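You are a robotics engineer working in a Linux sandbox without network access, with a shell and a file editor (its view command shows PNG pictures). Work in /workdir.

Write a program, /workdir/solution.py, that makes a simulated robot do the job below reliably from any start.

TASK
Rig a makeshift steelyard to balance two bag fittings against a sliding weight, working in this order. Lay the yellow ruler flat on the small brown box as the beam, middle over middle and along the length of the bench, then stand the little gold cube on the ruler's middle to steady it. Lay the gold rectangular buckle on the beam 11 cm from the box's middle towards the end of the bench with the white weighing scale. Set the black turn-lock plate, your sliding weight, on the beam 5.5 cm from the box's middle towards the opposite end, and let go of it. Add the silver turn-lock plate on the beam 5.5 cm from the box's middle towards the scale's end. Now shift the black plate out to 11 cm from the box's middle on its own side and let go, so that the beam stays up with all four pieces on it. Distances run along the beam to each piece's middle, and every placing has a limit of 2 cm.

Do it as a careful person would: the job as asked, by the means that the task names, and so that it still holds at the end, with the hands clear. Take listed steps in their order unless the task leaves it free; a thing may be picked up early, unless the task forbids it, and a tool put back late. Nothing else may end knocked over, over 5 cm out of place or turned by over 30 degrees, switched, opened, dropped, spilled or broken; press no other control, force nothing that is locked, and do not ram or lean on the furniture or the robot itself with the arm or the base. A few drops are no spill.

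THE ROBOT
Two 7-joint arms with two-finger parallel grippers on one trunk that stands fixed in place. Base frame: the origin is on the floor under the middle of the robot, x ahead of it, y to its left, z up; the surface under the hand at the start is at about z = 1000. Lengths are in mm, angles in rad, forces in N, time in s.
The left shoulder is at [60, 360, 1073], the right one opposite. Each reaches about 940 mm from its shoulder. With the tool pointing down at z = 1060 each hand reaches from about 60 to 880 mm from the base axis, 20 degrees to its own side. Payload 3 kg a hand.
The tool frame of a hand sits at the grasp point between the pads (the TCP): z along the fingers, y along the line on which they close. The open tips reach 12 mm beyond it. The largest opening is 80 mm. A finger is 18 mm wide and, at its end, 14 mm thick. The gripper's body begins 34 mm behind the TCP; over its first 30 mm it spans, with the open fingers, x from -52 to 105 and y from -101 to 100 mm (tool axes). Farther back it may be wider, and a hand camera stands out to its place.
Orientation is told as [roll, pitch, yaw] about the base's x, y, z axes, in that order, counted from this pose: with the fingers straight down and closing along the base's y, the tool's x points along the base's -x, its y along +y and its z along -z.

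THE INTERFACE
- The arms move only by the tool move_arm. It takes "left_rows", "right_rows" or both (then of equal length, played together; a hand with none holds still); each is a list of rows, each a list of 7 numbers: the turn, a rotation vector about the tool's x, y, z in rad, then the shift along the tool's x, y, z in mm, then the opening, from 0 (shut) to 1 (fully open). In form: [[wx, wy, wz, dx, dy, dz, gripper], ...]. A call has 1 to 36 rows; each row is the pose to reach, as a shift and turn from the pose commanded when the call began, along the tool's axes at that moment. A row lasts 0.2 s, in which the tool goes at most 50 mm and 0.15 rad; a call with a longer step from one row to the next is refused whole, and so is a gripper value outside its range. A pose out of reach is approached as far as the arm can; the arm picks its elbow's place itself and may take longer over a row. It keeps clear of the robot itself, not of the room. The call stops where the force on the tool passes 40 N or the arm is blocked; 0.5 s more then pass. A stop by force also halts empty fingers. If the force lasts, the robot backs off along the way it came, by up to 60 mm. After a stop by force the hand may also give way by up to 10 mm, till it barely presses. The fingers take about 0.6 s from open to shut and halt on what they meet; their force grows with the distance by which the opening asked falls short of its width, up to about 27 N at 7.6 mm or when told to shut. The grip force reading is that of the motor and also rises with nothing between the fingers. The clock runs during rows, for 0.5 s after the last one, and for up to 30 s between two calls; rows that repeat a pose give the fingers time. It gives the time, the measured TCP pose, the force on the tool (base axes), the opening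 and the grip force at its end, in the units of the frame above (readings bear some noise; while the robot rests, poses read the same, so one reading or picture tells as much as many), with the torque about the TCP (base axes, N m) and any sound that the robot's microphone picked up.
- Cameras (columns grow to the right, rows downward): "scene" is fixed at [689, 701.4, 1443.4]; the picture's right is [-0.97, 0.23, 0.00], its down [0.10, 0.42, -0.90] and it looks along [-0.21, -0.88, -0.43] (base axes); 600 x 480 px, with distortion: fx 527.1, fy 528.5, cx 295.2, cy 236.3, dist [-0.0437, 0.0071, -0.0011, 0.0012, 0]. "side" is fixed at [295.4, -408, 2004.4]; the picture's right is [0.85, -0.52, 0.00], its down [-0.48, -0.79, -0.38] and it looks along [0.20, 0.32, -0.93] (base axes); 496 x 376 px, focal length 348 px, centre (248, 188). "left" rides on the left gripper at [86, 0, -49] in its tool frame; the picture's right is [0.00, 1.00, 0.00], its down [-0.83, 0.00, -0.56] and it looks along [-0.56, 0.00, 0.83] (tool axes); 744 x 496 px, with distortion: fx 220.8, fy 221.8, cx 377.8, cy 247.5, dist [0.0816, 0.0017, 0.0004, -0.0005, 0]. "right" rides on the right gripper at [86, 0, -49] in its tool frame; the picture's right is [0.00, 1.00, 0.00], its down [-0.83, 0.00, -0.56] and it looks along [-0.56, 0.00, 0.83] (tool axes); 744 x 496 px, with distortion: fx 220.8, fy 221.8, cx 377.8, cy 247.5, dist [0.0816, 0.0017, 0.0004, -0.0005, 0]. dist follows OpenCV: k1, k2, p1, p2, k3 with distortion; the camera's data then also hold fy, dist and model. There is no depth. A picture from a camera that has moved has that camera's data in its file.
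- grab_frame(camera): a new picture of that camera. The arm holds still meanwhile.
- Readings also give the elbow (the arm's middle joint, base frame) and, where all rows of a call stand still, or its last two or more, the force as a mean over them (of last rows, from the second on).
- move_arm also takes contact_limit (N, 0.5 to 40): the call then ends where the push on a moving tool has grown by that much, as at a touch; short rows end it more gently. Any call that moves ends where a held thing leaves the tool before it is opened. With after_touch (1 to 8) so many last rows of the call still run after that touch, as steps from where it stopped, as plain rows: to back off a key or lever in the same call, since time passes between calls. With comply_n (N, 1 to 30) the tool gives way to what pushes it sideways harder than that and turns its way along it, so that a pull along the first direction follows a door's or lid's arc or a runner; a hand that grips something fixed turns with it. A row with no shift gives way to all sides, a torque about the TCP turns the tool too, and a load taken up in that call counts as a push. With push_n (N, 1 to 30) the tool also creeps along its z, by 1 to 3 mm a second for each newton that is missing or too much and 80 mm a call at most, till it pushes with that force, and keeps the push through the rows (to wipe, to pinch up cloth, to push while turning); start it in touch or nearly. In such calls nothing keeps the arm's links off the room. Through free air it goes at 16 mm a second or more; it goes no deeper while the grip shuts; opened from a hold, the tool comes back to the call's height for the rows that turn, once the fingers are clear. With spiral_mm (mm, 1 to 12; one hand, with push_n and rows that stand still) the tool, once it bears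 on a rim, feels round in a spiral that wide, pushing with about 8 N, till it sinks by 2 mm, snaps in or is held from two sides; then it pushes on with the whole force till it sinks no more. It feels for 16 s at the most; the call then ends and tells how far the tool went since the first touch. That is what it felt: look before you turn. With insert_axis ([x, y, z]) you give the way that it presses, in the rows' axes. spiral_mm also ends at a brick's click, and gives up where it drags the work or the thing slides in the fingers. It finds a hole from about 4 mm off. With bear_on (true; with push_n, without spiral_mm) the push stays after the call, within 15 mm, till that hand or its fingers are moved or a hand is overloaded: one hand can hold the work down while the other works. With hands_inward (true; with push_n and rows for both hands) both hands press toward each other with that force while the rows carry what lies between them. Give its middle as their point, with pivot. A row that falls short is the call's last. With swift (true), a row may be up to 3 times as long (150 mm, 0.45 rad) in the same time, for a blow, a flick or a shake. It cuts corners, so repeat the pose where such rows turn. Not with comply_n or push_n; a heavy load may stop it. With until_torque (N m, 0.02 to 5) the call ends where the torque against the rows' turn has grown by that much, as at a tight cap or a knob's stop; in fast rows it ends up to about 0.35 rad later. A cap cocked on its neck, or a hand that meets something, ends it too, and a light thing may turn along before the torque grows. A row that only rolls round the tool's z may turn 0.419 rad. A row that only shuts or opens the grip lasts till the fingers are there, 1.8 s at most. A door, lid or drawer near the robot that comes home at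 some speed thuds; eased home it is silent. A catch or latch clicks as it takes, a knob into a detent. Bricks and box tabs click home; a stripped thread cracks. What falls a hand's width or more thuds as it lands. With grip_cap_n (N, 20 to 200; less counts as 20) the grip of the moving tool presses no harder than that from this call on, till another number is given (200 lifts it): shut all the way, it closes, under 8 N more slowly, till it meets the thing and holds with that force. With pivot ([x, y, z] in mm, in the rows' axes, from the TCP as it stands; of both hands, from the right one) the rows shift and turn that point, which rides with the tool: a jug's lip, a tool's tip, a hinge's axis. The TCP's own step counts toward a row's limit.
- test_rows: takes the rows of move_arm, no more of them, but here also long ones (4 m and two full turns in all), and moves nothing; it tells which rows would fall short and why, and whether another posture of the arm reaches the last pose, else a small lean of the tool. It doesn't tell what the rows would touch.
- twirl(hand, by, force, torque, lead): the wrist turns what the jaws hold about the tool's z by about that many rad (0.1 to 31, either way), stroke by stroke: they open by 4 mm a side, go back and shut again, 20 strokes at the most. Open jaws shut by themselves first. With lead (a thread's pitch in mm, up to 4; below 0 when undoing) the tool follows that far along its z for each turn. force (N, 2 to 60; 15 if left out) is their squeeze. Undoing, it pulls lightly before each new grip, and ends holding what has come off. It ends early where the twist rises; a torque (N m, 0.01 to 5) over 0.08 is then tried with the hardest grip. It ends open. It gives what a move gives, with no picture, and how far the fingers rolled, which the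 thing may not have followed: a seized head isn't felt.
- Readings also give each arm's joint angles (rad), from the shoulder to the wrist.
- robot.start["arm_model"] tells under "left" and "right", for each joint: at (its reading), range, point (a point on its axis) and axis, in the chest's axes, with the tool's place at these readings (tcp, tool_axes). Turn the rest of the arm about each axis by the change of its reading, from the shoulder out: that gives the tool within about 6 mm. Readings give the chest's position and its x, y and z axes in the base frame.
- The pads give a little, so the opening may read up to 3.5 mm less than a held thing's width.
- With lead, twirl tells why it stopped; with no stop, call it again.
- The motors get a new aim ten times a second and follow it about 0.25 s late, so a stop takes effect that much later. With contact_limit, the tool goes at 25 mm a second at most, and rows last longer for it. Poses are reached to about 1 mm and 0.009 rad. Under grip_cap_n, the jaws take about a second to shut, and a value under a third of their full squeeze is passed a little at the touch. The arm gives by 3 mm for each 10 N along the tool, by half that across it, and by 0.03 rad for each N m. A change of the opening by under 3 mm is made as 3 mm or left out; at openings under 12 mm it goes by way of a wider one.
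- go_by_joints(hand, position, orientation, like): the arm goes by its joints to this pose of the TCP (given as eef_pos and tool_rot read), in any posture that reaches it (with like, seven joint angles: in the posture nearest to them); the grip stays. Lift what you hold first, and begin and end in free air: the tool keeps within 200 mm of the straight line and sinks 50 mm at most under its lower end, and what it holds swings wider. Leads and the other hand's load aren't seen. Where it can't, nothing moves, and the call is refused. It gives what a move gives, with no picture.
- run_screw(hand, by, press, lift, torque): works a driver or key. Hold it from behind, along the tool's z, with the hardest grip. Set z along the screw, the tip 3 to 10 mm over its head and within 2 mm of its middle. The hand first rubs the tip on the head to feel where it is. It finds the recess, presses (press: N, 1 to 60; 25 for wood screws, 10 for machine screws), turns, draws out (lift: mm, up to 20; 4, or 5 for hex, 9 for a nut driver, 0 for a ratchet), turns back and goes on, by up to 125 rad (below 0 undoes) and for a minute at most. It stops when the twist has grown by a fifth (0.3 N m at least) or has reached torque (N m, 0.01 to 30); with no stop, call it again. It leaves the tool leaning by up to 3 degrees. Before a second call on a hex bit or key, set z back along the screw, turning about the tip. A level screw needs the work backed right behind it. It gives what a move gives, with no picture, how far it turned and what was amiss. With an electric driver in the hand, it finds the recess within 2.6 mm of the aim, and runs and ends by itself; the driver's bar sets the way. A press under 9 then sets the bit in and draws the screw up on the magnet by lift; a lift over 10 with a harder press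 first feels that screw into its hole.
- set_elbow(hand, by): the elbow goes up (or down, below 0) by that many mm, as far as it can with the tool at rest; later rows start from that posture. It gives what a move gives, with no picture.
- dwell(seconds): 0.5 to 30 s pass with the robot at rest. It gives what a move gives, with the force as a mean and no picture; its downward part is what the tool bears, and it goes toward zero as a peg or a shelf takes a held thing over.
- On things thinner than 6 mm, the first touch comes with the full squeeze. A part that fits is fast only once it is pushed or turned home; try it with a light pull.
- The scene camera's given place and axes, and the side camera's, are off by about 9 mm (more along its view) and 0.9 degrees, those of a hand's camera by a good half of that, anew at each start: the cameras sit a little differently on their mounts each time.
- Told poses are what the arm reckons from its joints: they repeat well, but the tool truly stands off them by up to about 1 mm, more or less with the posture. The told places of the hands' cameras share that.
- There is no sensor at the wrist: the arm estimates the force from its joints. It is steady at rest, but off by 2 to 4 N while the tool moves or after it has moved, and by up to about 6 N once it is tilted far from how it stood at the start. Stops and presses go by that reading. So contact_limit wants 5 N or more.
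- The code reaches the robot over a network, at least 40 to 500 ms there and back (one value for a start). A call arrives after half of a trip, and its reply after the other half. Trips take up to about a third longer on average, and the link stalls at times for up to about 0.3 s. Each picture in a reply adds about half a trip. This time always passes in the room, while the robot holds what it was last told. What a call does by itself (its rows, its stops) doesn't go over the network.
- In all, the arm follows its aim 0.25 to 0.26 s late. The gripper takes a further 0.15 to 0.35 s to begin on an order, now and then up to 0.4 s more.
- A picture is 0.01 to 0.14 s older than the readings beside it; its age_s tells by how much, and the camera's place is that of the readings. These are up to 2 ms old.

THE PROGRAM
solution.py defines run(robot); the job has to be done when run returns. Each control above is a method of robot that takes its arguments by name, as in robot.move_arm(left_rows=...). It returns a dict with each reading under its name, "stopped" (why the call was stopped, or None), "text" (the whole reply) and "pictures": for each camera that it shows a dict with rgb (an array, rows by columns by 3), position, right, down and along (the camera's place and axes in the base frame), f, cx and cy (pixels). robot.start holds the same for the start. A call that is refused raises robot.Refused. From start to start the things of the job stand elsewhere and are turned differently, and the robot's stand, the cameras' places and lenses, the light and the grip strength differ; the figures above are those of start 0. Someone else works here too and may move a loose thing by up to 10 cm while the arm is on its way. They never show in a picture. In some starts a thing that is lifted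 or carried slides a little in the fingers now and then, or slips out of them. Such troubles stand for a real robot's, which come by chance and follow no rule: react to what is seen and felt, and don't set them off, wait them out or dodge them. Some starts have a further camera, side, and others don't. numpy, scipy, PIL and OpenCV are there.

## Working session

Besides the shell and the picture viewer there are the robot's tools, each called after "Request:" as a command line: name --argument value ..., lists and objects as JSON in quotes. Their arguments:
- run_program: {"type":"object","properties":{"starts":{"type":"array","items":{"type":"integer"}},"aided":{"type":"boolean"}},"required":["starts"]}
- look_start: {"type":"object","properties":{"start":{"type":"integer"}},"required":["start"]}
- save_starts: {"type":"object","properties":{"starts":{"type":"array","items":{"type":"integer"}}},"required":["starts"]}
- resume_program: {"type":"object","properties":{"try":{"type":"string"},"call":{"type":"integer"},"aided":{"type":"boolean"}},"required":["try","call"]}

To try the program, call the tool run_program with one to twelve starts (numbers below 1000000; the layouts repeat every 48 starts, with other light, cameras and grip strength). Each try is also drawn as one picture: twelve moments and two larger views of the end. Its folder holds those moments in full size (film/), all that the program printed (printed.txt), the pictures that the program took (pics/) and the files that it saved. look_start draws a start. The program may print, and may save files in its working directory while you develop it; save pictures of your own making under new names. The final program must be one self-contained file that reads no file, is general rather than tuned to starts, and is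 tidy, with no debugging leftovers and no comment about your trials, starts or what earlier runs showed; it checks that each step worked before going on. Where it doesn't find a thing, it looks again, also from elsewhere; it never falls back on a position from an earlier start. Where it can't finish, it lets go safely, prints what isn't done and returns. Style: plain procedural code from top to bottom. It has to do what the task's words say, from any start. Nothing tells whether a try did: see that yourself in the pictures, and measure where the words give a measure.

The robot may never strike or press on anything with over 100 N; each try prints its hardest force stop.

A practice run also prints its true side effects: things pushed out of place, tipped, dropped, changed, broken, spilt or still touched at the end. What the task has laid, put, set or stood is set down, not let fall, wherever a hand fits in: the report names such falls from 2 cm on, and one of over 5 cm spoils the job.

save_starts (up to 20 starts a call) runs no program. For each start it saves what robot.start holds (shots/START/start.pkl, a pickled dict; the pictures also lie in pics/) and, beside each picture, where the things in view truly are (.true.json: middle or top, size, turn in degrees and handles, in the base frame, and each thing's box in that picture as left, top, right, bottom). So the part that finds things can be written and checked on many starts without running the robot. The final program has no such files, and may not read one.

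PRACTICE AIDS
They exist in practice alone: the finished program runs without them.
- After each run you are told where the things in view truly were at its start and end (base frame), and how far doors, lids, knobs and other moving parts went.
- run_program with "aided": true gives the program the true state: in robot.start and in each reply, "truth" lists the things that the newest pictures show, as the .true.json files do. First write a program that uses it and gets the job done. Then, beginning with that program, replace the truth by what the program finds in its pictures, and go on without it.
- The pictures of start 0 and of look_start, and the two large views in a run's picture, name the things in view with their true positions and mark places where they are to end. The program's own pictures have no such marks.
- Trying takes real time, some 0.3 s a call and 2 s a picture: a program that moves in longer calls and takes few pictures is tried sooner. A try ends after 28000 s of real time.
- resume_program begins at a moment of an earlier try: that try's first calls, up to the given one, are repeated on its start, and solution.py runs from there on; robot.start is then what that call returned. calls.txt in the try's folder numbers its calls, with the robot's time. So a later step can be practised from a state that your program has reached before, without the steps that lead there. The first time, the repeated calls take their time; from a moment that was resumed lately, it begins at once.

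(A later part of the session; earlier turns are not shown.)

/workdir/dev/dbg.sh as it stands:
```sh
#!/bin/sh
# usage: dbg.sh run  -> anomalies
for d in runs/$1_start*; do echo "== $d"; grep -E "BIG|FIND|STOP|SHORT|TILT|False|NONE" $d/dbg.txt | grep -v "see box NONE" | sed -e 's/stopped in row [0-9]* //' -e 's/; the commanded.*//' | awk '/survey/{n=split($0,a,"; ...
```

Request:
run_program --starts '[11,13,14,15,16,17,18,19,20,21,22,23]' --aided true

```text
start 11: the program ran to its end; ended at 142 s after 48 calls; force stops 0; side effects: none; picture: runs/009_start11/film.png
truly, at the start (base frame, mm): ruler middle [618.0, -243.0, 1001.0], turned -90.0 degrees; small brown box middle [570.0, 100.0, 1035.0], turned -90.0 degrees; letter die middle [688.0, -307.0, 1011.0], turned 176.0 degrees; buckle middle [547.0, 354.0, 1002.0], turned -153.0 degrees; turn-lock plate middle [490.0, 350.0, 1008.0], turned -90.0 degrees; turn-lock plate middle [410.0, 110.0, 1008.0], turned -90.0 degrees; order sheet middle [870.0, -170.0, 1000.0], its own corners [[792.0, -335.0, 1000.0], [999.0, -298.0, 1000.0], [948.0, -6.0, 1000.0], [741.0, -42.0, 1000.0]], 100% lying open
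truly, at the end (base frame, mm): ruler middle [618.0, -243.0, 1001.0], turned -90.0 degrees; small brown box middle [570.0, 100.0, 1035.0], turned -90.0 degrees; letter die middle [688.0, -307.0, 1011.0], turned 176.0 degrees; buckle middle [390.0, 280.0, 1002.0], turned 90.0 degrees; turn-lock plate middle [490.0, 350.0, 1008.0], turned -90.0 degrees; turn-lock plate middle [410.0, 110.0, 1008.0], turned -90.0 degrees; parcel tape roll middle [520.0, -650.0, 1072.0], turned 91.0 degrees; parcel tape roll middle [520.0, -650.0, 1024.0], turned 37.0 degrees; parcel tape roll middle [671.0, -621.0, 1072.0], turned -71.0 degrees; parcel tape roll middle [670.0, -621.0, 1024.0], turned -82.0 degrees; lid middle [670.0, -730.0, 1222.0], turned -90.0 degrees
truly, parts that move: counting scale tare key slides from 0 (shut) to 2 (open) mm: -0 at the start, -0 to -0 on the way, -0 at the end; sample key slides from 0 (shut) to 2 (open) mm: -0 at the start, -0 to -0 on the way, -0 at the end; counting scale pan slides from -2 (shut) to 12 (open) mm: 0.5 at the start, 0.5 to 0.5 on the way, 0.5 at the end
Not finished, as neither hand can get at the ruler. Not done: ruler at 0 mm, cube at 0 mm, buckle at 110 mm, black plate at -55 mm, silver plate at 55 mm, black plate at -110 mm

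start 13: the program ran to its end; ended at 509 s after 221 calls; force stops 0; side effects: die w tipped; picture: runs/009_start13/film.png
truly, at the start (base frame, mm): ruler middle [750.0, -194.0, 1001.0], turned -90.0 degrees; small brown box middle [620.0, 0.0, 1035.0], turned -90.0 degrees; letter die middle [711.0, -395.0, 1011.0], turned 140.0 degrees; buckle middle [584.0, -95.0, 1002.0], turned -58.0 degrees; turn-lock plate middle [540.0, 250.0, 1008.0], turned -90.0 degrees; turn-lock plate middle [460.0, 10.0, 1008.0], turned -90.0 degrees; counting scale tare key middle [503.0, 538.0, 1050.0], slid to -0.0 (shut 0.0, open 2.0); sample key middle [503.0, 566.0, 1050.0], slid to -0.0 (shut 0.0, open 2.0)
truly, at the end (base frame, mm): ruler middle [619.0, -2.0, 1071.0], turned -90.0 degrees; small brown box middle [620.0, 0.0, 1035.0], turned -90.0 degrees; letter die middle [617.0, -2.0, 1084.0], turned 180.0 degrees; buckle middle [617.0, 111.0, 1075.0], turned -90.0 degrees; turn-lock plate middle [622.0, -110.0, 1081.0], turned -90.0 degrees; turn-lock plate middle [620.0, 55.0, 1081.0], turned -90.0 degrees; counting scale tare key middle [503.0, 538.0, 1050.0], slid to -0.0 (shut 0.0, open 2.0); sample key middle [503.0, 566.0, 1050.0], slid to -0.0 (shut 0.0, open 2.0); eyelet box middle [685.0, 650.0, 1170.0], turned -87.0 degrees; zip stop box middle [685.0, 650.0, 1126.0], turned -93.0 degrees; counting scale pan middle [658.0, 670.0, 1099.0], slid to 0.5 (shut -2.0, open 12.0); counting scale middle [630.0, 670.0, 1040.0], turned -90.0 degrees; parcel tape roll middle [570.0, -750.0, 1072.0], turned 91.0 degrees
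truly, parts that move: counting scale tare key slides from 0 (shut) to 2 (open) mm: -0 at the start, -0 to -0 on the way, -0 at the end; sample key slides from 0 (shut) to 2 (open) mm: -0 at the start, -0 to -0 on the way, -0 at the end; counting scale pan slides from -2 (shut) to 12 (open) mm: 0.5 at the start, 0.5 to 0.5 on the way, 0.5 at the end
Done: the beam is up with all four pieces in their places.

start 14: the program ran to its end; ended at 330 s after 149 calls; force stops 0; side effects: none; picture: runs/009_start14/film.png
truly, at the start (base frame, mm): ruler middle [566.0, -286.0, 1001.0], turned -90.0 degrees; small brown box middle [670.0, 100.0, 1035.0], turned -90.0 degrees; letter die middle [522.0, -108.0, 1011.0], turned 131.0 degrees; buckle middle [594.0, 86.0, 1002.0], turned 47.0 degrees; turn-lock plate middle [590.0, 350.0, 1008.0], turned -90.0 degrees; turn-lock plate middle [510.0, 110.0, 1008.0], turned -90.0 degrees
truly, at the end (base frame, mm): ruler middle [669.0, 102.0, 1071.0], turned -89.0 degrees; small brown box middle [671.0, 100.0, 1035.0], turned -90.0 degrees; letter die middle [668.0, 100.0, 1084.0], turned -180.0 degrees; buckle middle [668.0, 208.0, 1075.0], turned -90.0 degrees; turn-lock plate middle [669.0, -9.0, 1081.0], turned -90.0 degrees; turn-lock plate middle [668.0, 154.0, 1081.0], turned -90.0 degrees; parcel tape roll middle [620.0, -650.0, 1072.0], turned 91.0 degrees; parcel tape roll middle [620.0, -650.0, 1024.0], turned 37.0 degrees
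truly, parts that move: counting scale tare key slides from 0 (shut) to 2 (open) mm: -0 at the start, -0 to -0 on the way, -0 at the end; sample key slides from 0 (shut) to 2 (open) mm: -0 at the start, -0 to -0 on the way, -0 at the end; counting scale pan slides from -2 (shut) to 12 (open) mm: 0.5 at the start, 0.5 to 0.5 on the way, 0.5 at the end
Done: the beam is up with all four pieces in their places.

start 15: the program ran to its end; ended at 348 s after 152 calls; force stops 0; side effects: none; picture: runs/009_start15/film.png
truly, at the start (base frame, mm): ruler middle [541.0, -284.0, 1001.0], turned -90.0 degrees; small brown box middle [670.0, 0.0, 1035.0], turned -90.0 degrees; letter die middle [585.0, -46.0, 1011.0], turned -172.0 degrees; buckle middle [666.0, 99.0, 1002.0], turned 34.0 degrees; turn-lock plate middle [590.0, 250.0, 1008.0], turned -90.0 degrees; turn-lock plate middle [510.0, 10.0, 1008.0], turned -90.0 degrees; counting scale tare key middle [553.0, 538.0, 1050.0], slid to -0.0 (shut 0.0, open 2.0); sample key middle [553.0, 566.0, 1050.0], slid to -0.0 (shut 0.0, open 2.0)
truly, at the end (base frame, mm): ruler middle [670.0, -5.0, 1071.0], turned -90.0 degrees; small brown box middle [670.0, 0.0, 1035.0], turned -90.0 degrees; letter die middle [671.0, -1.0, 1084.0], turned -90.0 degrees; buckle middle [671.0, 114.0, 1075.0], turned 90.0 degrees; turn-lock plate middle [673.0, -111.0, 1081.0], turned -89.0 degrees; turn-lock plate middle [674.0, 52.0, 1081.0], turned -91.0 degrees
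truly, parts that move: counting scale tare key slides from 0 (shut) to 2 (open) mm: -0 at the start, -0 to -0 on the way, -0 at the end; sample key slides from 0 (shut) to 2 (open) mm: -0 at the start, -0 to -0 on the way, -0 at the end; counting scale pan slides from -2 (shut) to 12 (open) mm: 0.5 at the start, 0.5 to 0.5 on the way, 0.5 at the end
Done: the beam is up with all four pieces in their places.

start 16: the program ran to its end; ended at 270 s after 120 calls; force stops 0; side effects: none; picture: runs/009_start16/film.png
truly, at the start (base frame, mm): ruler middle [541.0, -224.0, 1001.0], turned -90.0 degrees; small brown box middle [670.0, 0.0, 1035.0], turned -90.0 degrees; letter die middle [640.0, -315.0, 1011.0], turned -117.0 degrees; buckle middle [515.0, 321.0, 1002.0], turned -39.0 degrees; turn-lock plate middle [590.0, 250.0, 1008.0], turned -90.0 degrees; turn-lock plate middle [510.0, 10.0, 1008.0], turned -90.0 degrees; counting scale tare key middle [553.0, 538.0, 1050.0], slid to -0.0 (shut 0.0, open 2.0); sample key middle [553.0, 566.0, 1050.0], slid to -0.0 (shut 0.0, open 2.0)
truly, at the end (base frame, mm): ruler middle [672.0, 0.0, 1071.0], turned -90.0 degrees; small brown box middle [670.0, 0.0, 1035.0], turned -90.0 degrees; letter die middle [675.0, -1.0, 1084.0], turned -91.0 degrees; buckle middle [675.0, 113.0, 1075.0], turned -90.0 degrees; turn-lock plate middle [671.0, -114.0, 1081.0], turned -90.0 degrees; turn-lock plate middle [672.0, 56.0, 1081.0], turned -90.0 degrees; eyelet box middle [735.0, 650.0, 1170.0], turned -87.0 degrees; zip stop box middle [735.0, 650.0, 1126.0], turned -93.0 degrees; counting scale pan middle [708.0, 670.0, 1099.0], slid to 0.5 (shut -2.0, open 12.0)
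truly, parts that move: counting scale tare key slides from 0 (shut) to 2 (open) mm: -0 at the start, -0 to -0 on the way, -0 at the end; sample key slides from 0 (shut) to 2 (open) mm: -0 at the start, -0 to -0 on the way, -0 at the end; counting scale pan slides from -2 (shut) to 12 (open) mm: 0.5 at the start, 0.5 to 0.5 on the way, 0.5 at the end
Done: the beam is up with all four pieces in their places.

start 17: the program ran to its end; ended at 364 s after 160 calls; force stops 0; side effects: none; picture: runs/009_start17/film.png
truly, at the start (base frame, mm): ruler middle [632.0, -209.0, 1001.0], turned -90.0 degrees; small brown box middle [720.0, 0.0, 1035.0], turned -90.0 degrees; letter die middle [751.0, -169.0, 1011.0], turned 7.0 degrees; buckle middle [563.0, 242.0, 1002.0], turned 53.0 degrees; turn-lock plate middle [640.0, 250.0, 1008.0], turned -90.0 degrees; turn-lock plate middle [560.0, 10.0, 1008.0], turned -90.0 degrees; counting scale tare key middle [603.0, 538.0, 1050.0], slid to -0.0 (shut 0.0, open 2.0); sample key middle [603.0, 566.0, 1050.0], slid to -0.0 (shut 0.0, open 2.0)
truly, at the end (base frame, mm): ruler middle [719.0, -2.0, 1071.0], turned -90.0 degrees; small brown box middle [720.0, 0.0, 1035.0], turned -90.0 degrees; letter die middle [716.0, -1.0, 1084.0], turned -90.0 degrees; buckle middle [717.0, 111.0, 1075.0], turned 91.0 degrees; turn-lock plate middle [718.0, -112.0, 1081.0], turned -90.0 degrees; turn-lock plate middle [722.0, 56.0, 1081.0], turned -91.0 degrees
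truly, parts that move: counting scale tare key slides from 0 (shut) to 2 (open) mm: -0 at the start, -0 to -0 on the way, -0 at the end; sample key slides from 0 (shut) to 2 (open) mm: -0 at the start, -0 to -0 on the way, -0 at the end; counting scale pan slides from -2 (shut) to 12 (open) mm: 0.5 at the start, 0.5 to 0.5 on the way, 0.5 at the end
Done: the beam is up with all four pieces in their places.

start 18: the program ran to its end; ended at 114 s after 35 calls; force stops 0; side effects: none; picture: runs/009_start18/film.png
truly, at the start (base frame, mm): ruler middle [478.0, -339.0, 1001.0], turned -90.0 degrees; small brown box middle [570.0, 100.0, 1035.0], turned -90.0 degrees; letter die middle [603.0, -159.0, 1011.0], turned 69.0 degrees; buckle middle [646.0, 157.0, 1002.0], turned 106.0 degrees; turn-lock plate middle [490.0, 350.0, 1008.0], turned -90.0 degrees; turn-lock plate middle [410.0, 110.0, 1008.0], turned -90.0 degrees; order sheet middle [870.0, -170.0, 1000.0], its own corners [[792.0, -335.0, 1000.0], [999.0, -298.0, 1000.0], [948.0, -6.0, 1000.0], [741.0, -42.0, 1000.0]], 100% lying open; counting scale tare key middle [453.0, 638.0, 1050.0], slid to -0.0 (shut 0.0, open 2.0)
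truly, at the end (base frame, mm): ruler middle [478.0, -339.0, 1001.0], turned -90.0 degrees; small brown box middle [570.0, 100.0, 1035.0], turned -90.0 degrees; letter die middle [733.0, 264.0, 1011.0], turned 168.0 degrees; buckle middle [646.0, 157.0, 1002.0], turned 106.0 degrees; turn-lock plate middle [490.0, 350.0, 1008.0], turned -90.0 degrees; turn-lock plate middle [410.0, 110.0, 1008.0], turned -90.0 degrees; parcel tape roll middle [520.0, -650.0, 1072.0], turned 91.0 degrees; parcel tape roll middle [520.0, -650.0, 1024.0], turned 37.0 degrees; parcel tape roll middle [671.0, -621.0, 1072.0], turned -71.0 degrees; parcel tape roll middle [670.0, -621.0, 1024.0], turned -82.0 degrees; lid middle [670.0, -730.0, 1222.0], turned -90.0 degrees
truly, parts that move: counting scale tare key slides from 0 (shut) to 2 (open) mm: -0 at the start, -0 to -0 on the way, -0 at the end; sample key slides from 0 (shut) to 2 (open) mm: -0 at the start, -0 to -0 on the way, -0 at the end; counting scale pan slides from -2 (shut) to 12 (open) mm: 0.5 at the start, 0.5 to 0.5 on the way, 0.5 at the end
Not finished, as neither hand can get at the ruler. Not done: ruler at 0 mm, cube at 0 mm, buckle at 110 mm, black plate at -55 mm, silver plate at 55 mm, black plate at -110 mm

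start 19: the program ran to its end; ended at 628 s after 266 calls; force stops 0; side effects: none; picture: runs/009_start19/film.png
truly, at the start (base frame, mm): ruler middle [790.0, -276.0, 1001.0], turned -90.0 degrees; small brown box middle [670.0, 50.0, 1035.0], turned -90.0 degrees; letter die middle [583.0, -84.0, 1011.0], turned -156.0 degrees; buckle middle [508.0, -51.0, 1002.0], turned 135.0 degrees; turn-lock plate middle [590.0, 300.0, 1008.0], turned -90.0 degrees; turn-lock plate middle [510.0, 60.0, 1008.0], turned -90.0 degrees; parcel tape roll middle [620.0, -700.0, 1072.0], turned 91.0 degrees; order sheet middle [970.0, -220.0, 1000.0], its own corners [[892.0, -384.0, 1000.0], [1099.0, -348.0, 1000.0], [1048.0, -56.0, 1000.0], [841.0, -92.0, 1000.0]], 100% lying open
truly, at the end (base frame, mm): ruler middle [669.0, 50.0, 1071.0], turned -92.0 degrees; small brown box middle [670.0, 50.0, 1035.0], turned -90.0 degrees; letter die middle [671.0, 49.0, 1084.0], turned -92.0 degrees; buckle middle [671.0, 161.0, 1075.0], turned 88.0 degrees; turn-lock plate middle [666.0, -61.0, 1081.0], turned -92.0 degrees; turn-lock plate middle [675.0, 104.0, 1081.0], turned -92.0 degrees; parcel tape roll middle [620.0, -700.0, 1072.0], turned 91.0 degrees; parcel tape roll middle [620.0, -700.0, 1024.0], turned 37.0 degrees
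truly, parts that move: counting scale tare key slides from 0 (shut) to 2 (open) mm: -0 at the start, -0 to -0 on the way, -0 at the end; sample key slides from 0 (shut) to 2 (open) mm: -0 at the start, -0 to -0 on the way, -0 at the end; counting scale pan slides from -2 (shut) to 12 (open) mm: 0.5 at the start, 0.5 to 0.5 on the way, 0.5 at the end
Done: the beam is up with all four pieces in their places.

start 20: the program ran to its end; ended at 240 s after 106 calls; force stops 0; side effects: none; picture: runs/009_start20/film.png
truly, at the start (base frame, mm): ruler middle [583.0, -241.0, 1001.0], turned -90.0 degrees; small brown box middle [720.0, 0.0, 1035.0], turned -90.0 degrees; letter die middle [808.0, -298.0, 1011.0], turned -100.0 degrees; buckle middle [554.0, 173.0, 1002.0], turned 164.0 degrees; turn-lock plate middle [640.0, 250.0, 1008.0], turned -90.0 degrees; turn-lock plate middle [560.0, 10.0, 1008.0], turned -90.0 degrees; counting scale tare key middle [603.0, 538.0, 1050.0], slid to -0.0 (shut 0.0, open 2.0); sample key middle [603.0, 566.0, 1050.0], slid to -0.0 (shut 0.0, open 2.0); eyelet box middle [785.0, 650.0, 1170.0], turned -87.0 degrees; zip stop box middle [785.0, 650.0, 1126.0], turned -93.0 degrees; counting scale pan middle [758.0, 670.0, 1099.0], slid to 0.5 (shut -2.0, open 12.0); counting scale middle [730.0, 670.0, 1040.0], turned -90.0 degrees
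truly, at the end (base frame, mm): ruler middle [720.0, -4.0, 1071.0], turned -91.0 degrees; small brown box middle [720.0, 0.0, 1035.0], turned -90.0 degrees; letter die middle [723.0, 1.0, 1084.0], turned -91.0 degrees; buckle middle [722.0, 112.0, 1075.0], turned 90.0 degrees; turn-lock plate middle [719.0, -112.0, 1081.0], turned -92.0 degrees; turn-lock plate middle [722.0, 55.0, 1081.0], turned -92.0 degrees
truly, parts that move: counting scale tare key slides from 0 (shut) to 2 (open) mm: -0 at the start, -0 to -0 on the way, -0 at the end; sample key slides from 0 (shut) to 2 (open) mm: -0 at the start, -0 to -0 on the way, -0 at the end; counting scale pan slides from -2 (shut) to 12 (open) mm: 0.5 at the start, 0.5 to 0.5 on the way, 0.5 at the end
Done: the beam is up with all four pieces in their places.

start 21: the program ran to its end; ended at 776 s after 441 calls; force stops 0; side effects: none; picture: runs/009_start21/film.png
truly, at the start (base frame, mm): ruler middle [680.0, -369.0, 1001.0], turned -90.0 degrees; small brown box middle [670.0, 0.0, 1035.0], turned -90.0 degrees; letter die middle [810.0, -308.0, 1011.0], turned -8.0 degrees; buckle middle [466.0, 226.0, 1002.0], turned 141.0 degrees; turn-lock plate middle [590.0, 250.0, 1008.0], turned -90.0 degrees; turn-lock plate middle [510.0, 10.0, 1008.0], turned -90.0 degrees; counting scale tare key middle [553.0, 538.0, 1050.0], slid to -0.0 (shut 0.0, open 2.0)
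truly, at the end (base frame, mm): ruler middle [671.0, -5.0, 1071.0], turned 89.0 degrees; small brown box middle [670.0, 0.0, 1035.0], turned -90.0 degrees; letter die middle [671.0, -2.0, 1084.0], turned -1.0 degrees; buckle middle [673.0, 111.0, 1075.0], turned 89.0 degrees; turn-lock plate middle [669.0, -113.0, 1081.0], turned -91.0 degrees; turn-lock plate middle [672.0, 57.0, 1081.0], turned -90.0 degrees
truly, parts that move: counting scale tare key slides from 0 (shut) to 2 (open) mm: -0 at the start, -0 to -0 on the way, -0 at the end; sample key slides from 0 (shut) to 2 (open) mm: -0 at the start, -0 to -0 on the way, -0 at the end; counting scale pan slides from -2 (shut) to 12 (open) mm: 0.5 at the start, 0.5 to 0.5 on the way, 0.5 at the end
Done: the beam is up with all four pieces in their places.

start 22: the program ran to its end; ended at 343 s after 142 calls; force stops 0; side effects: none; picture: runs/009_start22/film.png
truly, at the start (base frame, mm): ruler middle [686.0, -379.0, 1001.0], turned -90.0 degrees; small brown box middle [670.0, 50.0, 1035.0], turned -90.0 degrees; letter die middle [793.0, -61.0, 1011.0], turned 108.0 degrees; buckle middle [517.0, 1.0, 1002.0], turned 96.0 degrees; turn-lock plate middle [590.0, 300.0, 1008.0], turned -90.0 degrees; turn-lock plate middle [510.0, 60.0, 1008.0], turned -90.0 degrees; counting scale tare key middle [553.0, 588.0, 1050.0], slid to -0.0 (shut 0.0, open 2.0); sample key middle [553.0, 616.0, 1050.0], slid to -0.0 (shut 0.0, open 2.0)
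truly, at the end (base frame, mm): ruler middle [669.0, 50.0, 1071.0], turned 89.0 degrees; small brown box middle [670.0, 50.0, 1035.0], turned -90.0 degrees; letter die middle [669.0, 48.0, 1084.0], turned -1.0 degrees; buckle middle [670.0, 162.0, 1075.0], turned 90.0 degrees; turn-lock plate middle [669.0, -60.0, 1081.0], turned -90.0 degrees; turn-lock plate middle [670.0, 106.0, 1081.0], turned -90.0 degrees; parcel tape roll middle [620.0, -700.0, 1072.0], turned 91.0 degrees; parcel tape roll middle [620.0, -700.0, 1024.0], turned 37.0 degrees
truly, parts that move: counting scale tare key slides from 0 (shut) to 2 (open) mm: -0 at the start, -0 to -0 on the way, -0 at the end; sample key slides from 0 (shut) to 2 (open) mm: -0 at the start, -0 to -0 on the way, -0 at the end; counting scale pan slides from -2 (shut) to 12 (open) mm: 0.5 at the start, 0.5 to 0.5 on the way, 0.5 at the end
Done: the beam is up with all four pieces in their places.

start 23: the program ran to its end; ended at 283 s after 123 calls; force stops 0; side effects: none; picture: runs/009_start23/film.png
truly, at the start (base frame, mm): ruler middle [479.0, -239.0, 1001.0], turned -90.0 degrees; small brown box middle [670.0, 0.0, 1035.0], turned -90.0 degrees; letter die middle [645.0, -339.0, 1011.0], turned 54.0 degrees; buckle middle [594.0, 84.0, 1002.0], turned 66.0 degrees; turn-lock plate middle [590.0, 250.0, 1008.0], turned -90.0 degrees; turn-lock plate middle [510.0, 10.0, 1008.0], turned -90.0 degrees; parcel tape roll middle [620.0, -750.0, 1072.0], turned 91.0 degrees; parcel tape roll middle [771.0, -721.0, 1072.0], turned -71.0 degrees; order sheet middle [970.0, -270.0, 1000.0], its own corners [[892.0, -434.0, 1000.0], [1099.0, -398.0, 1000.0], [1048.0, -106.0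, 1000.0], [841.0, -142.0, 1000.0]], 100% lying open; counting scale tare key middle [553.0, 538.0, 1050.0], slid to -0.0 (shut 0.0, open 2.0)
truly, at the end (base frame, mm): ruler middle [669.0, 0.0, 1071.0], turned -90.0 degrees; small brown box middle [670.0, 0.0, 1035.0], turned -90.0 degrees; letter die middle [669.0, 1.0, 1084.0], turned 90.0 degrees; buckle middle [670.0, 109.0, 1075.0], turned 90.0 degrees; turn-lock plate middle [669.0, -111.0, 1081.0], turned -90.0 degrees; turn-lock plate middle [668.0, 55.0, 1081.0], turned -89.0 degrees; counting scale tare key middle [553.0, 538.0, 1050.0], slid to -0.0 (shut 0.0, open 2.0); sample key middle [553.0, 566.0, 1050.0], slid to -0.0 (shut 0.0, open 2.0); eyelet box middle [735.0, 650.0, 1170.0], turned -87.0 degrees; zip stop box middle [735.0, 650.0, 1126.0], turned -93.0 degrees; counting scale pan middle [708.0, 670.0, 1099.0], slid to 0.5 (shut -2.0, open 12.0)
truly, parts that move: counting scale tare key slides from 0 (shut) to 2 (open) mm: -0 at the start, -0 to -0 on the way, -0 at the end; sample key slides from 0 (shut) to 2 (open) mm: -0 at the start, -0 to -0 on the way, -0 at the end; counting scale pan slides from -2 (shut) to 12 (open) mm: 0.5 at the start, 0.5 to 0.5 on the way, 0.5 at the end
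Done: the beam is up with all four pieces in their places.
```

```bash
cd /workdir; dev/dbg.sh 009
```

```text
== runs/009_start11
  survey:  silver plate (408 99 1000 y88) err -2 -11 0 a-2 BIG along 90.2 [517, -222] [2407, 978] [array([0.46, 0.47, 0.45]), array([0.47, 0.47, 0.46])]
  68.3    stays_put buckle False
  74.7   pick False w 54.0  buckle (548 353 1000 y26) err 12 70 0 a14 BIG
  74.7   FIND buckle [ 548.  353. 1000.] true [ 536.   283.  1000.    -2.9    0.  1002. ]
 112.3   FIND ruler [ 618. -241. 1000.] true [ 618.  -243.  1000.    -1.6    0.  1001. ]
 141.7 END box (570 98 1000 y89) err 0 -2 0 a-1; ruler (620 -242 1000 y90) err 2 1 0 a0; cube (690 -306 1000 y87) err 2 1 0 a1; buckle (389 278 1000 y
== runs/009_start13
  survey:  silver plate (548 571 1000 y178) err 88 561 0 a89 BIG along 90.4 [514, -666] [2113, 318] [array([0.57, 0.54, 0.55]), array([0.56, 0.46, 0.51])]
  50.5    stays_put buckle False
  50.5   pick False w 62.0  buckle (528 -135 1000 y96) err 1 0 0 a2
  50.5   FIND buckle [ 528. -135. 1000.] true [ 527.  -135.  1000.    -1.5    0.  1002. ]
  72.5      #10 see ruler NONE fit 0.00 1.0s
 107.8    STOP (right hand): the held thing left the tool
 112.8   FIND cube [ 712. -394. 1077.] true [ 748.  -370.  1000.     2.5   90.  1011. ]
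 116.0      #16 see cube (749 -369 1000 y53) err 1 1 0 a0 TILT 90 fit 0.47 0.1s
 118.1      #17 see cube NONE fit 0.00 0.1s
 122.3      #18 see cube NONE fit 0.00 0.1s
 129.1      #19 see cube (750 -370 1000 y49) err 2 0 0 a-3 TILT 90 fit 0.50 0.2s
 131.4      #20 see cube (749 -370 1000 y54) err 1 0 0 a1 TILT 90 fit 0.48 0.2s
 142.8      #22 see cube (749 -370 1000 y54) err 1 0 0 a1 TILT 90 fit 0.63 0.1s
 148.0      #23 see cube (750 -371 1000 y54) err 2 -1 0 a1 TILT 90 fit 0.58 0.2s
 150.6   pick True w 21.8 h 0.0 cube (749 -370 1000 y54) err 1 0 0 a0 TILT 90
 152.3    STOP (right hand): the held thing left the tool
 154.1    TRAVEL SHORT right [ 7.4260e+02 -2.8600e+02  1.0766e+03 -4.8000e-01 -0.0000e+00] [6.2075e+02 1.2600e+00 1.1250e+03 1.0000e-02 0.0000e+00]
 154.1   set False
 157.3   FIND cube [ 743. -286. 1077.] true [ 744.  -329.  1000.     2.6   90.  1011. ]
 159.9      #24 see cube (746 -327 1000 y61) err 2 2 0 a4 TILT 90 fit 0.50 0.2s
 162.1      #25 see cube NONE fit 0.00 0.2s
 166.2      #26 see cube NONE fit 0.00 0.2s
 173.0      #27 see cube (747 -328 1000 y58) err 3 1 0 a1 TILT 90 fit 0.51 0.1s
 175.1      #28 see cube (746 -328 1000 y58) err 2 1 0 a1 TILT 90 fit 0.49 0.4s
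 186.2      #30 see cube (746 -328 1000 y60) err 2 1 0 a3 TILT 90 fit 0.62 0.3s
 191.4      #31 see cube (746 -329 1000 y59) err 2 0 0 a2 TILT 90 fit 0.55 0.2s
 194.0   pick True w 21.8 h 0.0 cube (746 -328 1000 y60) err 1 0 0 a1 TILT 90
 204.0    release cube (621 1 1074 y90) err 2 0 0 a0 TILT 90 ruler tilt 0.0
 209.4      #32 see cube (621 2 1073 y91) err 2 1 0 a1 TILT 90 fit 0.67 0.2s
 241.8      #35 see cube (621 2 1073 y90) err 2 1 0 a1 TILT 90 fit 0.69 0.1s
 259.1      #37 see black plate NONE fit 0.00 0.6s
 290.6      #38 see cube (621 1 1070 y90) err 2 0 -3 a0 TILT 90 fit 0.62 0.1s
 303.5      #39 see cube (619 3 1073 y91) err 0 2 0 a2 TILT 90 fit 0.66 0.2s
 307.5      #40 see cube (620 3 1073 y89) err 1 2 0 a0 TILT 90 fit 0.66 0.3s
 310.2   pick True w 21.8 h 0.0 cube (619 3 1073 y91) err 0 2 0 a0 TILT 90
 313.6    release cube (620 -1 1074 y89) err 0 1 0 a1 TILT 90 ruler tilt 0.0
 321.8      #41 see cube (620 -1 1073 y90) err 1 1 0 a1 TILT 90 fit 0.64 0.1s
 321.8   FIND silver plate [ 548.  571. 1000.] true [ 460.    10.  1000.    -1.6    0.  1008. ]
 332.8      #42 see silver plate (810 507 1000 y88) err 350 497 0 a-1 BIG fit 0.40 2.3s
 341.4      #43 see silver plate NONE fit 0.00 0.6s
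 346.1      #44 see silver plate (735 662 1000 y91) err 275 652 0 a1 BIG fit 0.36 2.3s
 351.7      #45 see silver plate NONE fit 0.00 1.0s
 359.3      #46 see silver plate NONE fit 0.00 2.2s
 359.3      #46 see silver plate NONE fit 0.00 0.0s
 365.0      #47 see silver plate NONE fit 0.00 2.1s
 375.6      #48 see silver plate NONE fit 0.00 1.6s
 381.0      #49 see silver plate NONE fit 0.00 1.9s
 444.4      #54 see cube (621 -3 1070 y89) err 2 -1 -3 a0 TILT 90 fit 0.61 0.1s
 457.4      #55 see cube (619 -1 1073 y91) err 0 1 0 a3 TILT 90 fit 0.72 0.2s
 461.4      #56 see cube (620 0 1073 y89) err 1 2 0 a0 TILT 90 fit 0.62 0.2s
 464.2   pick True w 21.8 h 0.0 cube (619 -1 1073 y91) err 0 1 0 a0 TILT 90
 467.6    release cube (617 -1 1074 y89) err 0 1 0 a0 TILT 90 ruler tilt 0.0
 475.7      #57 see cube (618 -1 1073 y90) err 1 1 0 a1 TILT 90 fit 0.73 0.1s
 502.7      #60 see cube (619 -1 1073 y90) err 2 1 0 a1 TILT 90 fit 0.76 0.1s
 509.1 END box (621 1 1000 y90) err 1 1 0 a1; ruler (621 -2 1070 y90) err 2 0 0 a0; cube (619 -1 1073 y90) err 2 1 0 a1 TILT 90; buckle (615 111 1073 
== runs/009_start14
  99.9   pick False w 51.0  ruler (566 -287 1000 y89) err -42 50 0 a2 BIG
  99.9   FIND ruler [ 566. -287. 1000.] true [ 608.  -337.  1000.    -1.6    0.  1001. ]
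 127.2      #12 see ruler NONE fit 0.00 0.3s
== runs/009_start15
  95.1      #9 see ruler NONE fit 0.00 1.4s
 259.1      #26 see silver plate NONE fit 0.00 1.7s
 259.1    stays_put silver plate False
 262.5   pick False w 23.7  silver plate (510 10 1000 y89) err 23 85 0 a6 BIG
 262.5   FIND silver plate [ 510.   10. 1000.] true [ 487.   -75.  1000.    -1.7    0.  1008. ]
== runs/009_start16
  58.4      #7 see ruler (541 -214 1000 y89) err 0 10 0 a0 BIG fit 0.56 1.5s
== runs/009_start17
  83.0      #9 see ruler (632 -122 1000 y90) err 0 87 0 a0 BIG fit 0.39 0.5s
  83.0    stays_put ruler False
 124.2    STOP (right hand): the held thing left the tool
 126.8    TRAVEL SHORT right [ 8.0220e+02 -1.7120e+02  1.0946e+03  7.0000e-01  1.0000e-02] [7.1786e+02 2.8000e-01 1.1250e+03 1.5700e+00 0.0000e+00]
 126.8   set False
 129.8   FIND cube [ 802. -171. 1095.] true [ 8.150e+02 -2.070e+02  1.000e+03  6.000e-01  0.000e+00  1.011e+03]
 305.6      #34 see silver plate NONE fit 0.00 0.5s
== runs/009_start18
  survey:   28.2 survey 110s box (568 92 1000 y89) err -2 -8 0 a0 BIG ruler (480 -346 1000 y88) err 2 -7 0 a-1 BIG silver plate (406 101 1000 y84) err -4 -9 0 a-5 BIG along 83.2 [500, -281] [2245, 481] [array([
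  75.8      #7 see cube (601 -166 1000 y71) err -2 -7 0 a2 BIG fit 0.71 0.2s
  80.5    STOP (left hand): the held thing left the tool
  85.3    TRAVEL SHORT left [ 7.3160e+02  2.8320e+02  1.0769e+03 -1.2000e-01 -6.1000e-01] [ 7.31550e+02  2.83610e+02  1.07714e+03 -1.20000e-01 -6.1000
  85.3   set False
  88.3   FIND cube [ 732.  283. 1077.] true [ 733.   264.  1000.     2.9    0.  1011. ]
  92.7   FIND ruler [ 480. -346. 1000.] true [ 478.  -339.  1000.    -1.6    0.  1001. ]
 114.1 END box (568 92 1000 y89) err -2 -8 0 a0 BIG; ruler (479 -343 1000 y88) err 1 -4 0 a-1; cube (732 263 1000 y77) err -1 -1 0 a-1; buckle (647 15
== runs/009_start19
  66.3    STOP (right hand): the held thing left the tool
  70.4    TRAVEL SHORT right [ 733.5     4.7  1094.2     1.55   -0.  ] [ 669.48   48.33 1118.8     1.54    0.  ]
  70.4   set False
  74.1   FIND ruler [ 734.    5. 1094.] true [ 747.   -24.  1000.    -1.6    0.  1001. ]
 135.1      #16 see cube NONE fit 0.00 0.4s
 139.1    STOP (right hand): the held thing left the tool
 141.8    TRAVEL SHORT right [ 574.3    13.9  1092.3     1.23    0.  ] [ 670.43   49.68 1125.      1.55    0.  ]
 141.8   set False
 145.4   FIND cube [ 574.   14. 1092.] true [ 576.   -11.  1000.    -2.1    0.  1011. ]
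 149.8      #17 see cube NONE fit 0.00 0.1s
 154.2      #18 see cube NONE fit 0.00 0.2s
 186.3      #23 see cube (577 -13 1000 y47) err 1 -2 0 a-14 BIG fit 0.45 0.3s
 186.3    stays_put cube False
 188.7    STOP (left hand): the held thing left the tool
 193.4   FIND cube [ 563.   -4. 1049.] true [ 571.   -10.  1000.    -2.1    0.  1011. ]
 196.6      #24 see cube NONE fit 0.00 0.2s
 305.2      #35 see black plate NONE fit 0.00 0.3s
 307.7    STOP (left hand): the held thing left the tool
 312.9   FIND black plate [ 589.  300. 1062.] true [ 589.   300.  1000.    -1.6    0.  1008. ]
 338.4      #40 see black plate NONE fit 0.00 0.4s
 341.1    STOP (left hand): the held thing left the tool
 346.8   FIND black plate [ 589.  300. 1079.] true [ 589.   302.  1000.    -1.3    0.  1008. ]
 410.9    STOP (left hand): the held thing left the tool
 412.4    TRAVEL SHORT left [ 553.5    93.9  1090.3    -1.58   -0.  ] [ 670.78  104.79 1128.     -1.6     0.  ]
 412.4   set False
 416.3   FIND silver plate [ 554.   94. 1090.] true [ 529.    76.  1000.    -1.6    0.  1008. ]
 495.2      #59 see silver plate NONE fit 0.00 0.5s
 495.2    stays_put silver plate False
 499.5   pick False w 38.2  silver plate (524 75 1000 y90) err -5 -1 0 a1
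 499.5   FIND silver plate [ 524.   75. 1000.] true [ 529.    76.  1000.    -1.6    0.  1008. ]
== runs/009_start20
  44.1      #6 see ruler (583 -234 1000 y90) err 0 7 0 a1 BIG fit 0.71 0.6s
  52.2      #7 see ruler NONE fit 0.00 1.0s
== runs/009_start21
  survey:  cube (808 -314 1000 y81) err -2 -6 0 a0 BIG
 209.1      #23 see silver plate (509 -15 1000 y91) err -2 21 0 a-12 BIG fit 0.45 0.6s
 209.1    stays_put silver plate False
 209.1   pick False w 23.2  silver plate (509 -15 1000 y91) err -2 21 0 a-12 BIG
 209.1   FIND silver plate [ 509.  -15. 1000.] true [ 511.   -36.  1000.    -1.3    0.  1009. ]
 219.0      #25 see silver plate NONE fit 0.00 2.1s
 230.2      #26 see silver plate NONE fit 0.00 2.5s
 253.3      #30 see silver plate NONE fit 0.00 0.6s
 329.4      #36 see black plate NONE fit 0.00 0.4s
== runs/009_start22
  51.7      #6 see ruler (634 -389 1000 y89) err 7 2 0 a0 BIG fit 0.59 0.7s
  51.7    stays_put ruler False
  51.7   pick False w 51.0  ruler (634 -381 1000 y89) err 7 10 0 a0 BIG
  51.7   FIND ruler [ 634. -381. 1000.] true [ 627.  -391.  1000.    -1.6    0.  1001. ]
 248.9      #24 see black plate NONE fit 0.00 2.0s
 283.3      #27 see silver plate NONE fit 0.00 0.8s
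== runs/009_start23
  55.5      #7 see ruler NONE fit 0.00 1.3s
  88.1    stays_put cube False
  93.2   pick False w 39.8  cube (646 -339 1000 y53) err 40 -36 0 a-6 BIG
  93.2   FIND cube [ 646. -339. 1000.] true [ 6.060e+02 -3.030e+02  1.000e+03  1.000e+00  0.000e+00  1.011e+03]
  95.6      #13 see cube NONE fit 0.00 0.2s
  99.8      #14 see cube NONE fit 0.00 0.3s
 223.8      #27 see silver plate NONE fit 0.00 0.5s
```

```bash
cd /workdir; cat dev/t2.py; cat dev/vt.py; cat dev/data.py; cat tools.py | head -60; cut -c1-150 runs/009_start21/dbg.txt | sed -n '35,100p'
```

```text
exec(open('dev/vt.py').read()); exec(open('dev/p2_vision.py').read())
np.set_printoptions(precision=1,suppress=True,linewidth=200)
ims=[]
for run,L in logs():
    M=mounts(L); views=[hand_view(e,M[e['hand']]) for e in L[:4]]; T=L[3]['truth']
    places.clear(); state['ends']=[]; map_bench(views); places['box']=P6(T['box']); map_ends(views)
    print(run,'along %.1f'%np.degrees(state['along']),'front',np.round(state['front'][0]-T['box'][0]),[round(w[1]-T['box'][1]-200*np.sign(w[1])) for w,_ in state['ends']],state['whiteness'])
    ims.append(np.dstack([state['bare']*255,state['top']*120,seen_in(views,'scale')*255]).astype(np.uint8))
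montage(ims,3,'v/a.png')
import sys, time; sys.path.insert(0,'dev')
from data import *; from tools import *
for f in ('p1_head','p2_vision'): exec(open(f'/workdir/dev/{f}.py').read())
state['bench']=1000.
def on_map(kind,P):
    b=state['b0']; return (P[:,0]>b[0]-235)&(P[:,0]<b[0]+300)&(P[:,1]<b[1]+510)&(P[:,1]>b[1]-695)
def P6(t): return np.r_[t[:4],0,0]
def hand_view(e,mount):
    v=view_of(dec(e),e['pose'][:3]+e['axes']@mount[1],e['axes']@mount[2])
    bl=np.array(finger_blocks(e['width'])+[HAND_BLOCKS[0]],float)+[[-1.5]*3,[1.5,1.5,-1]]
    return with_colours(with_solids(v,[(e['pose'][:3],e['axes'],bl)]))
def mounts(L):
    return {h:max((calibrate(dec(e),e['pose'][:3],e['axes']) for e in L if e['hand']==h and e['tag']=='survey'),key=lambda m:m[0]) for h in HANDS}
def err(n,p,t):
    return np.r_[(p[:3]-t[:3])@turn_z(t[3]),np.degrees(nearest_angle(p[3]-t[3],0,QUARTER if n=='cube' else np.pi))]
def draw(v,items,crop=None):
    im=np.clip(v['rgb'],0,255).astype(np.uint8).copy(); im=cv2.resize(im,None,fx=2,fy=2,interpolation=cv2.INTER_CUBIC)
    for n,p,c in items:
        P=edge_model(shape_of(n),40)[0].reshape(-1,3)@axes_of(p).T+p[:3]; q=(P-v['origin'])@v['axes']@v['lens'].T; q=q[q[:,2]>5]; q=q[:,:2]/q[:,2:]
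        for x,y in q: 
            x,y=int(2*x+1),int(2*y+1)
            if 0<=x<im.shape[1] and 0<=y<im.shape[0]: im[y,x]=c
    if crop is not None:
        q=(crop[:3]-v['origin'])@v['axes']@v['lens'].T; x,y=(2*q[:2]/q[2]).astype(int); x=np.clip(x,150,im.shape[1]-150); y=np.clip(y,150,im.shape[0]-150); im=im[y-150:y+150,x-150:x+150]
    return im
import pickle, glob, cv2, numpy as np
def logs(pattern='runs/00[56]_start*/log.pkl'):
    for f in sorted(glob.glob(pattern)):
        L = pickle.load(open(f,'rb'))
        yield f.split('/')[1], L
def dec(e):
    p = dict(e['pic']); p['rgb'] = cv2.imdecode(p['rgb'], 1); return p
import pickle, json, glob, numpy as np
def load(s):
    d=pickle.load(open(f'shots/{s}/start.pkl','rb'))
    th={}
    for f in sorted(glob.glob(f'shots/{s}/pics/*.true.json')):
        for t in json.load(open(f))['things']:
            th[(t['name'],tuple(t['centre']))]=t
    return d,list(th.values())
from PIL import Image, ImageDraw
def montage(imgs,cols,path,scale=1.0,labels=None):
    ims=[Image.fromarray(i) if isinstance(i,np.ndarray) else i for i in imgs]
    ims=[i.resize((int(i.width*scale),int(i.height*scale)),Image.LANCZOS) for i in ims]
    w=max(i.width for i in ims);h=max(i.height for i in ims)
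    rows=(len(ims)+cols-1)//cols
    M=Image.new('RGB',(w*cols,h*rows))
    for k,i in enumerate(ims):
        M.paste(i,(k%cols*w,k//cols*h))
        if labels: ImageDraw.Draw(M).text((k%cols*w+3,k//cols*h+3),str(labels[k]),fill=(255,0,255))
    M.save(path)
import cv2
def proj(c,P):
    R=np.array([c['right'],c['down'],c['along']]); K=np.array([[c['f'],0,c['cx']],[0,c.get('fy',c['f']),c['cy']],[0,0,1]])
    P=np.asarray(P,float)
    return cv2.projectPoints((P.reshape(-1,3)-c['position'])@R.T,np.zeros(3),np.zeros(3),K,np.array(c.get('dist',[0]*5),float))[0].reshape(P.shape[:-1]+(2,))
def named(th):
    out={}
    m={'ruler':'ruler','small brown box':'box','letter die':'cube','buckle':'buckle'}
    pl=sorted([t for t in th if t['name']=='turn-lock plate'],key=lambda t:-t['centre'][1])
    for t in th:
        if t['name'] in m: out[m[t['name']]]=t
    out['black'],out['silver']=pl
    return {k:np.array([t['centre'][0],t['centre'][1],t['foot_top_z'][0],np.radians(t['yaw'])]) for k,t in out.items()}
COL={'c':(0,190,190),'y':(200,200,0),'r':(255,0,0),'m':(220,0,220),'k':(0,0,0),'b':(0,0,255),'g':(0,160,0),'o':(255,140,0)}
def scatter(series,xr,yr,title,size=560):
    im=np.full((size,size,3),255,np.uint8)
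    X=lambda x:int((x-xr[0])/(xr[1]-xr[0])*size); Y=lambda y:int(size-(y-yr[0])/(yr[1]-yr[0])*size)
    for t in np.linspace(*xr,11): cv2.line(im,(X(t),0),(X(t),size),(225,225,225)); cv2.putText(im,'%.3g'%round(t,6),(X(t),size-3),0,0.35,(0,0,0))
    for t in np.linspace(*yr,11): cv2.line(im,(0,Y(t)),(size,Y(t)),(225,225,225)); cv2.putText(im,'%.3g'%round(t,6),(2,Y(t)),0,0.35,(0,0,0))
    for xs,ys,c in series:
        for x,y in zip(xs,ys): cv2.circle(im,(X(x),Y(y)),1,COL[c],-1)
    cv2.putText(im,title,(60,14),0,0.5,(0,0,0)); return im
 153.4   pick True w 36.0 h 0.1 buckle (467 225 1000 y140) err 0 -2 0 a1
 162.2    release buckle (672 109 1074 y89) err -1 -2 0 a1 ruler tilt 0.0
 165.5   set True
 170.1      #19 see box (672 0 1000 y90) err 2 0 0 a0 fit 0.46 0.2s
 170.1      #19 see ruler (671 -6 1070 y89) err 1 -1 0 a1 fit 0.58 0.3s
 170.1      #19 see cube (671 -2 1073 y88) err 1 -1 0 a0 fit 0.63 0.2s
 170.1      #19 see buckle (671 109 1073 y88) err -2 -2 0 a0 fit 0.50 0.4s
 170.1 PLAN 0s black plate -55 -> black plate left turn 180 lean 0 off 0 lift 7 [ 671.1  -55.3 1073.     1.6]
 176.7      #20 see black plate (590 249 1000 y90) err 0 -1 0 a0 fit 0.65 0.5s
 181.9      #21 see black plate (590 248 1000 y90) err 0 -2 0 a0 fit 0.39 0.6s
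 184.2   pick True w 5.2 h 0.0 black plate (590 249 1000 y90) err 0 -1 0 a0
 193.9    release black plate (671 -55 1074 y89) err 0 -1 1 a0 ruler tilt 0.0
 197.2   set True
 202.3      #22 see box (671 0 1000 y90) err 1 0 0 a0 fit 0.46 0.2s
 202.3      #22 see ruler (671 -6 1070 y89) err 1 -1 0 a1 fit 0.54 0.2s
 202.3      #22 see cube (671 -1 1073 y88) err 1 0 0 a1 fit 0.65 0.1s
 202.3      #22 see buckle (670 110 1073 y89) err -3 -1 0 a1 fit 0.49 0.2s
 202.3      #22 see black plate (673 -55 1073 y89) err 1 -1 0 a-1 fit 0.61 0.3s
 202.3 PLAN 0s silver plate 55 -> silver plate left turn 180 lean 0 off 0 lift 7 [ 671.3   55.  1073.     1.6]
 209.1      #23 see silver plate (509 -15 1000 y91) err -2 21 0 a-12 BIG fit 0.45 0.6s
 209.1    stays_put silver plate False
 209.1   pick False w 23.2  silver plate (509 -15 1000 y91) err -2 21 0 a-12 BIG
 209.1   FIND silver plate [ 509.  -15. 1000.] true [ 511.   -36.  1000.    -1.3    0.  1009. ]
 214.2      #24 see silver plate (514 -90 1000 y104) err 1 -1 0 a-4 fit 0.37 4.1s
 219.0      #25 see silver plate NONE fit 0.00 2.1s
 230.2      #26 see silver plate NONE fit 0.00 2.5s
 241.2      #27 see silver plate (512 -93 1000 y105) err -1 -4 0 a-2 fit 0.38 2.9s
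 245.1      #28 see silver plate (513 -92 1000 y102) err 0 -3 0 a-5 fit 0.41 0.5s
 245.1 PLAN 0s silver plate 55 -> silver plate left turn 180 lean 0 off 0 lift 7 [ 671.3   55.  1073.     1.6]
 248.0      #29 see silver plate (513 -91 1000 y104) err 0 -2 0 a-4 fit 0.41 0.5s
 253.3      #30 see silver plate NONE fit 0.00 0.6s
 253.3    stays_put silver plate None
 255.5   pick True w 5.2 h 0.0 silver plate (513 -91 1000 y104) err -1 -2 0 a0
 263.9    release silver plate (671 55 1074 y89) err -1 -2 -1 a0 ruler tilt 0.0
 267.1   set True
 272.0      #31 see box (672 0 1000 y90) err 2 0 0 a0 fit 0.46 0.2s
 272.0      #31 see ruler (672 -6 1070 y89) err 2 -1 0 a0 fit 0.56 0.3s
 272.0      #31 see cube (673 -2 1070 y88) err 3 -1 -3 a1 fit 0.64 0.1s
 272.0      #31 see buckle (675 109 1073 y91) err 2 -2 0 a2 fit 0.51 0.3s
 272.0      #31 see black plate (673 -55 1073 y90) err 1 -1 0 a0 fit 0.57 0.3s
 272.0      #31 see silver plate (673 58 1073 y91) err 1 1 0 a1 fit 0.58 0.4s
 272.0 PLAN 0s cube 0 -> cube right turn 0 lean 0 off 0 lift 4 [ 6.725e+02 -3.000e-01  1.073e+03  1.600e+00]
 287.5      #32 see cube (669 -1 1073 y91) err -1 0 0 a3 fit 0.56 0.2s
 293.7      #33 see cube (669 1 1073 y86) err -1 2 0 a-1 fit 0.60 0.3s
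 298.5   pick True w 21.8 h 0.0 cube (669 -1 1073 y91) err 1 1 0 a0
 306.5    release cube (673 0 1074 y89) err 1 1 0 a-1 ruler tilt 0.0
 314.7   set True
 319.3      #34 see box (670 -1 1000 y88) err 0 -1 0 a-1 fit 0.55 0.2s
 319.3      #34 see ruler (672 -6 1070 y88) err 2 -1 0 a-1 fit 0.44 0.2s
 319.3      #34 see cube (672 -2 1073 y87) err 0 -1 0 a-1 fit 0.63 0.1s
 319.3      #34 see buckle (676 109 1073 y91) err 3 -2 0 a2 fit 0.45 0.2s
 319.3      #34 see black plate (672 -56 1073 y89) err 0 -2 0 a0 fit 0.62 0.2s
 319.3      #34 see silver plate (674 57 1073 y88) err 2 0 0 a-1 fit 0.55 0.2s
 319.3 PLAN 0s black plate -110 -> black plate right turn 0 lean 0 off 0 lift 7 [ 668.9 -110.6 1073.     1.5]
 325.3      #35 see black plate (671 -53 1073 y88) err -1 1 0 a-1 fit 0.61 0.6s
 329.4      #36 see black plate NONE fit 0.00 0.4s
 329.4    stays_put black plate None
 331.5   pick True w 5.2 h 0.0 black plate (671 -53 1073 y88) err 0 1 0 a0
 337.9    release black plate (669 -111 1074 y88) err 0 2 0 a-1 ruler tilt 0.0
 341.1   set True
 348.8      #37 see box (670 0 1000 y89) err 0 0 0 a0 fit 0.51 0.2s
 348.8      #37 see ruler (670 -7 1070 y88) err 0 -2 0 a0 fit 0.51 0.2s
 348.8      #37 see cube (675 -2 1070 y88) err 3 -1 -3 a-1 fit 0.64 0.1s
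 348.8      #37 see buckle (671 109 1073 y88) err -2 -2 0 a0 fit 0.46 0.3s
 348.8      #37 see black plate (667 -116 1073 y85) err -2 -3 0 a-3 fit 0.55 0.2s
 348.8      #37 see silver plate (673 57 1073 y88) err 1 0 0 a-1 fit 0.53 0.2s
```

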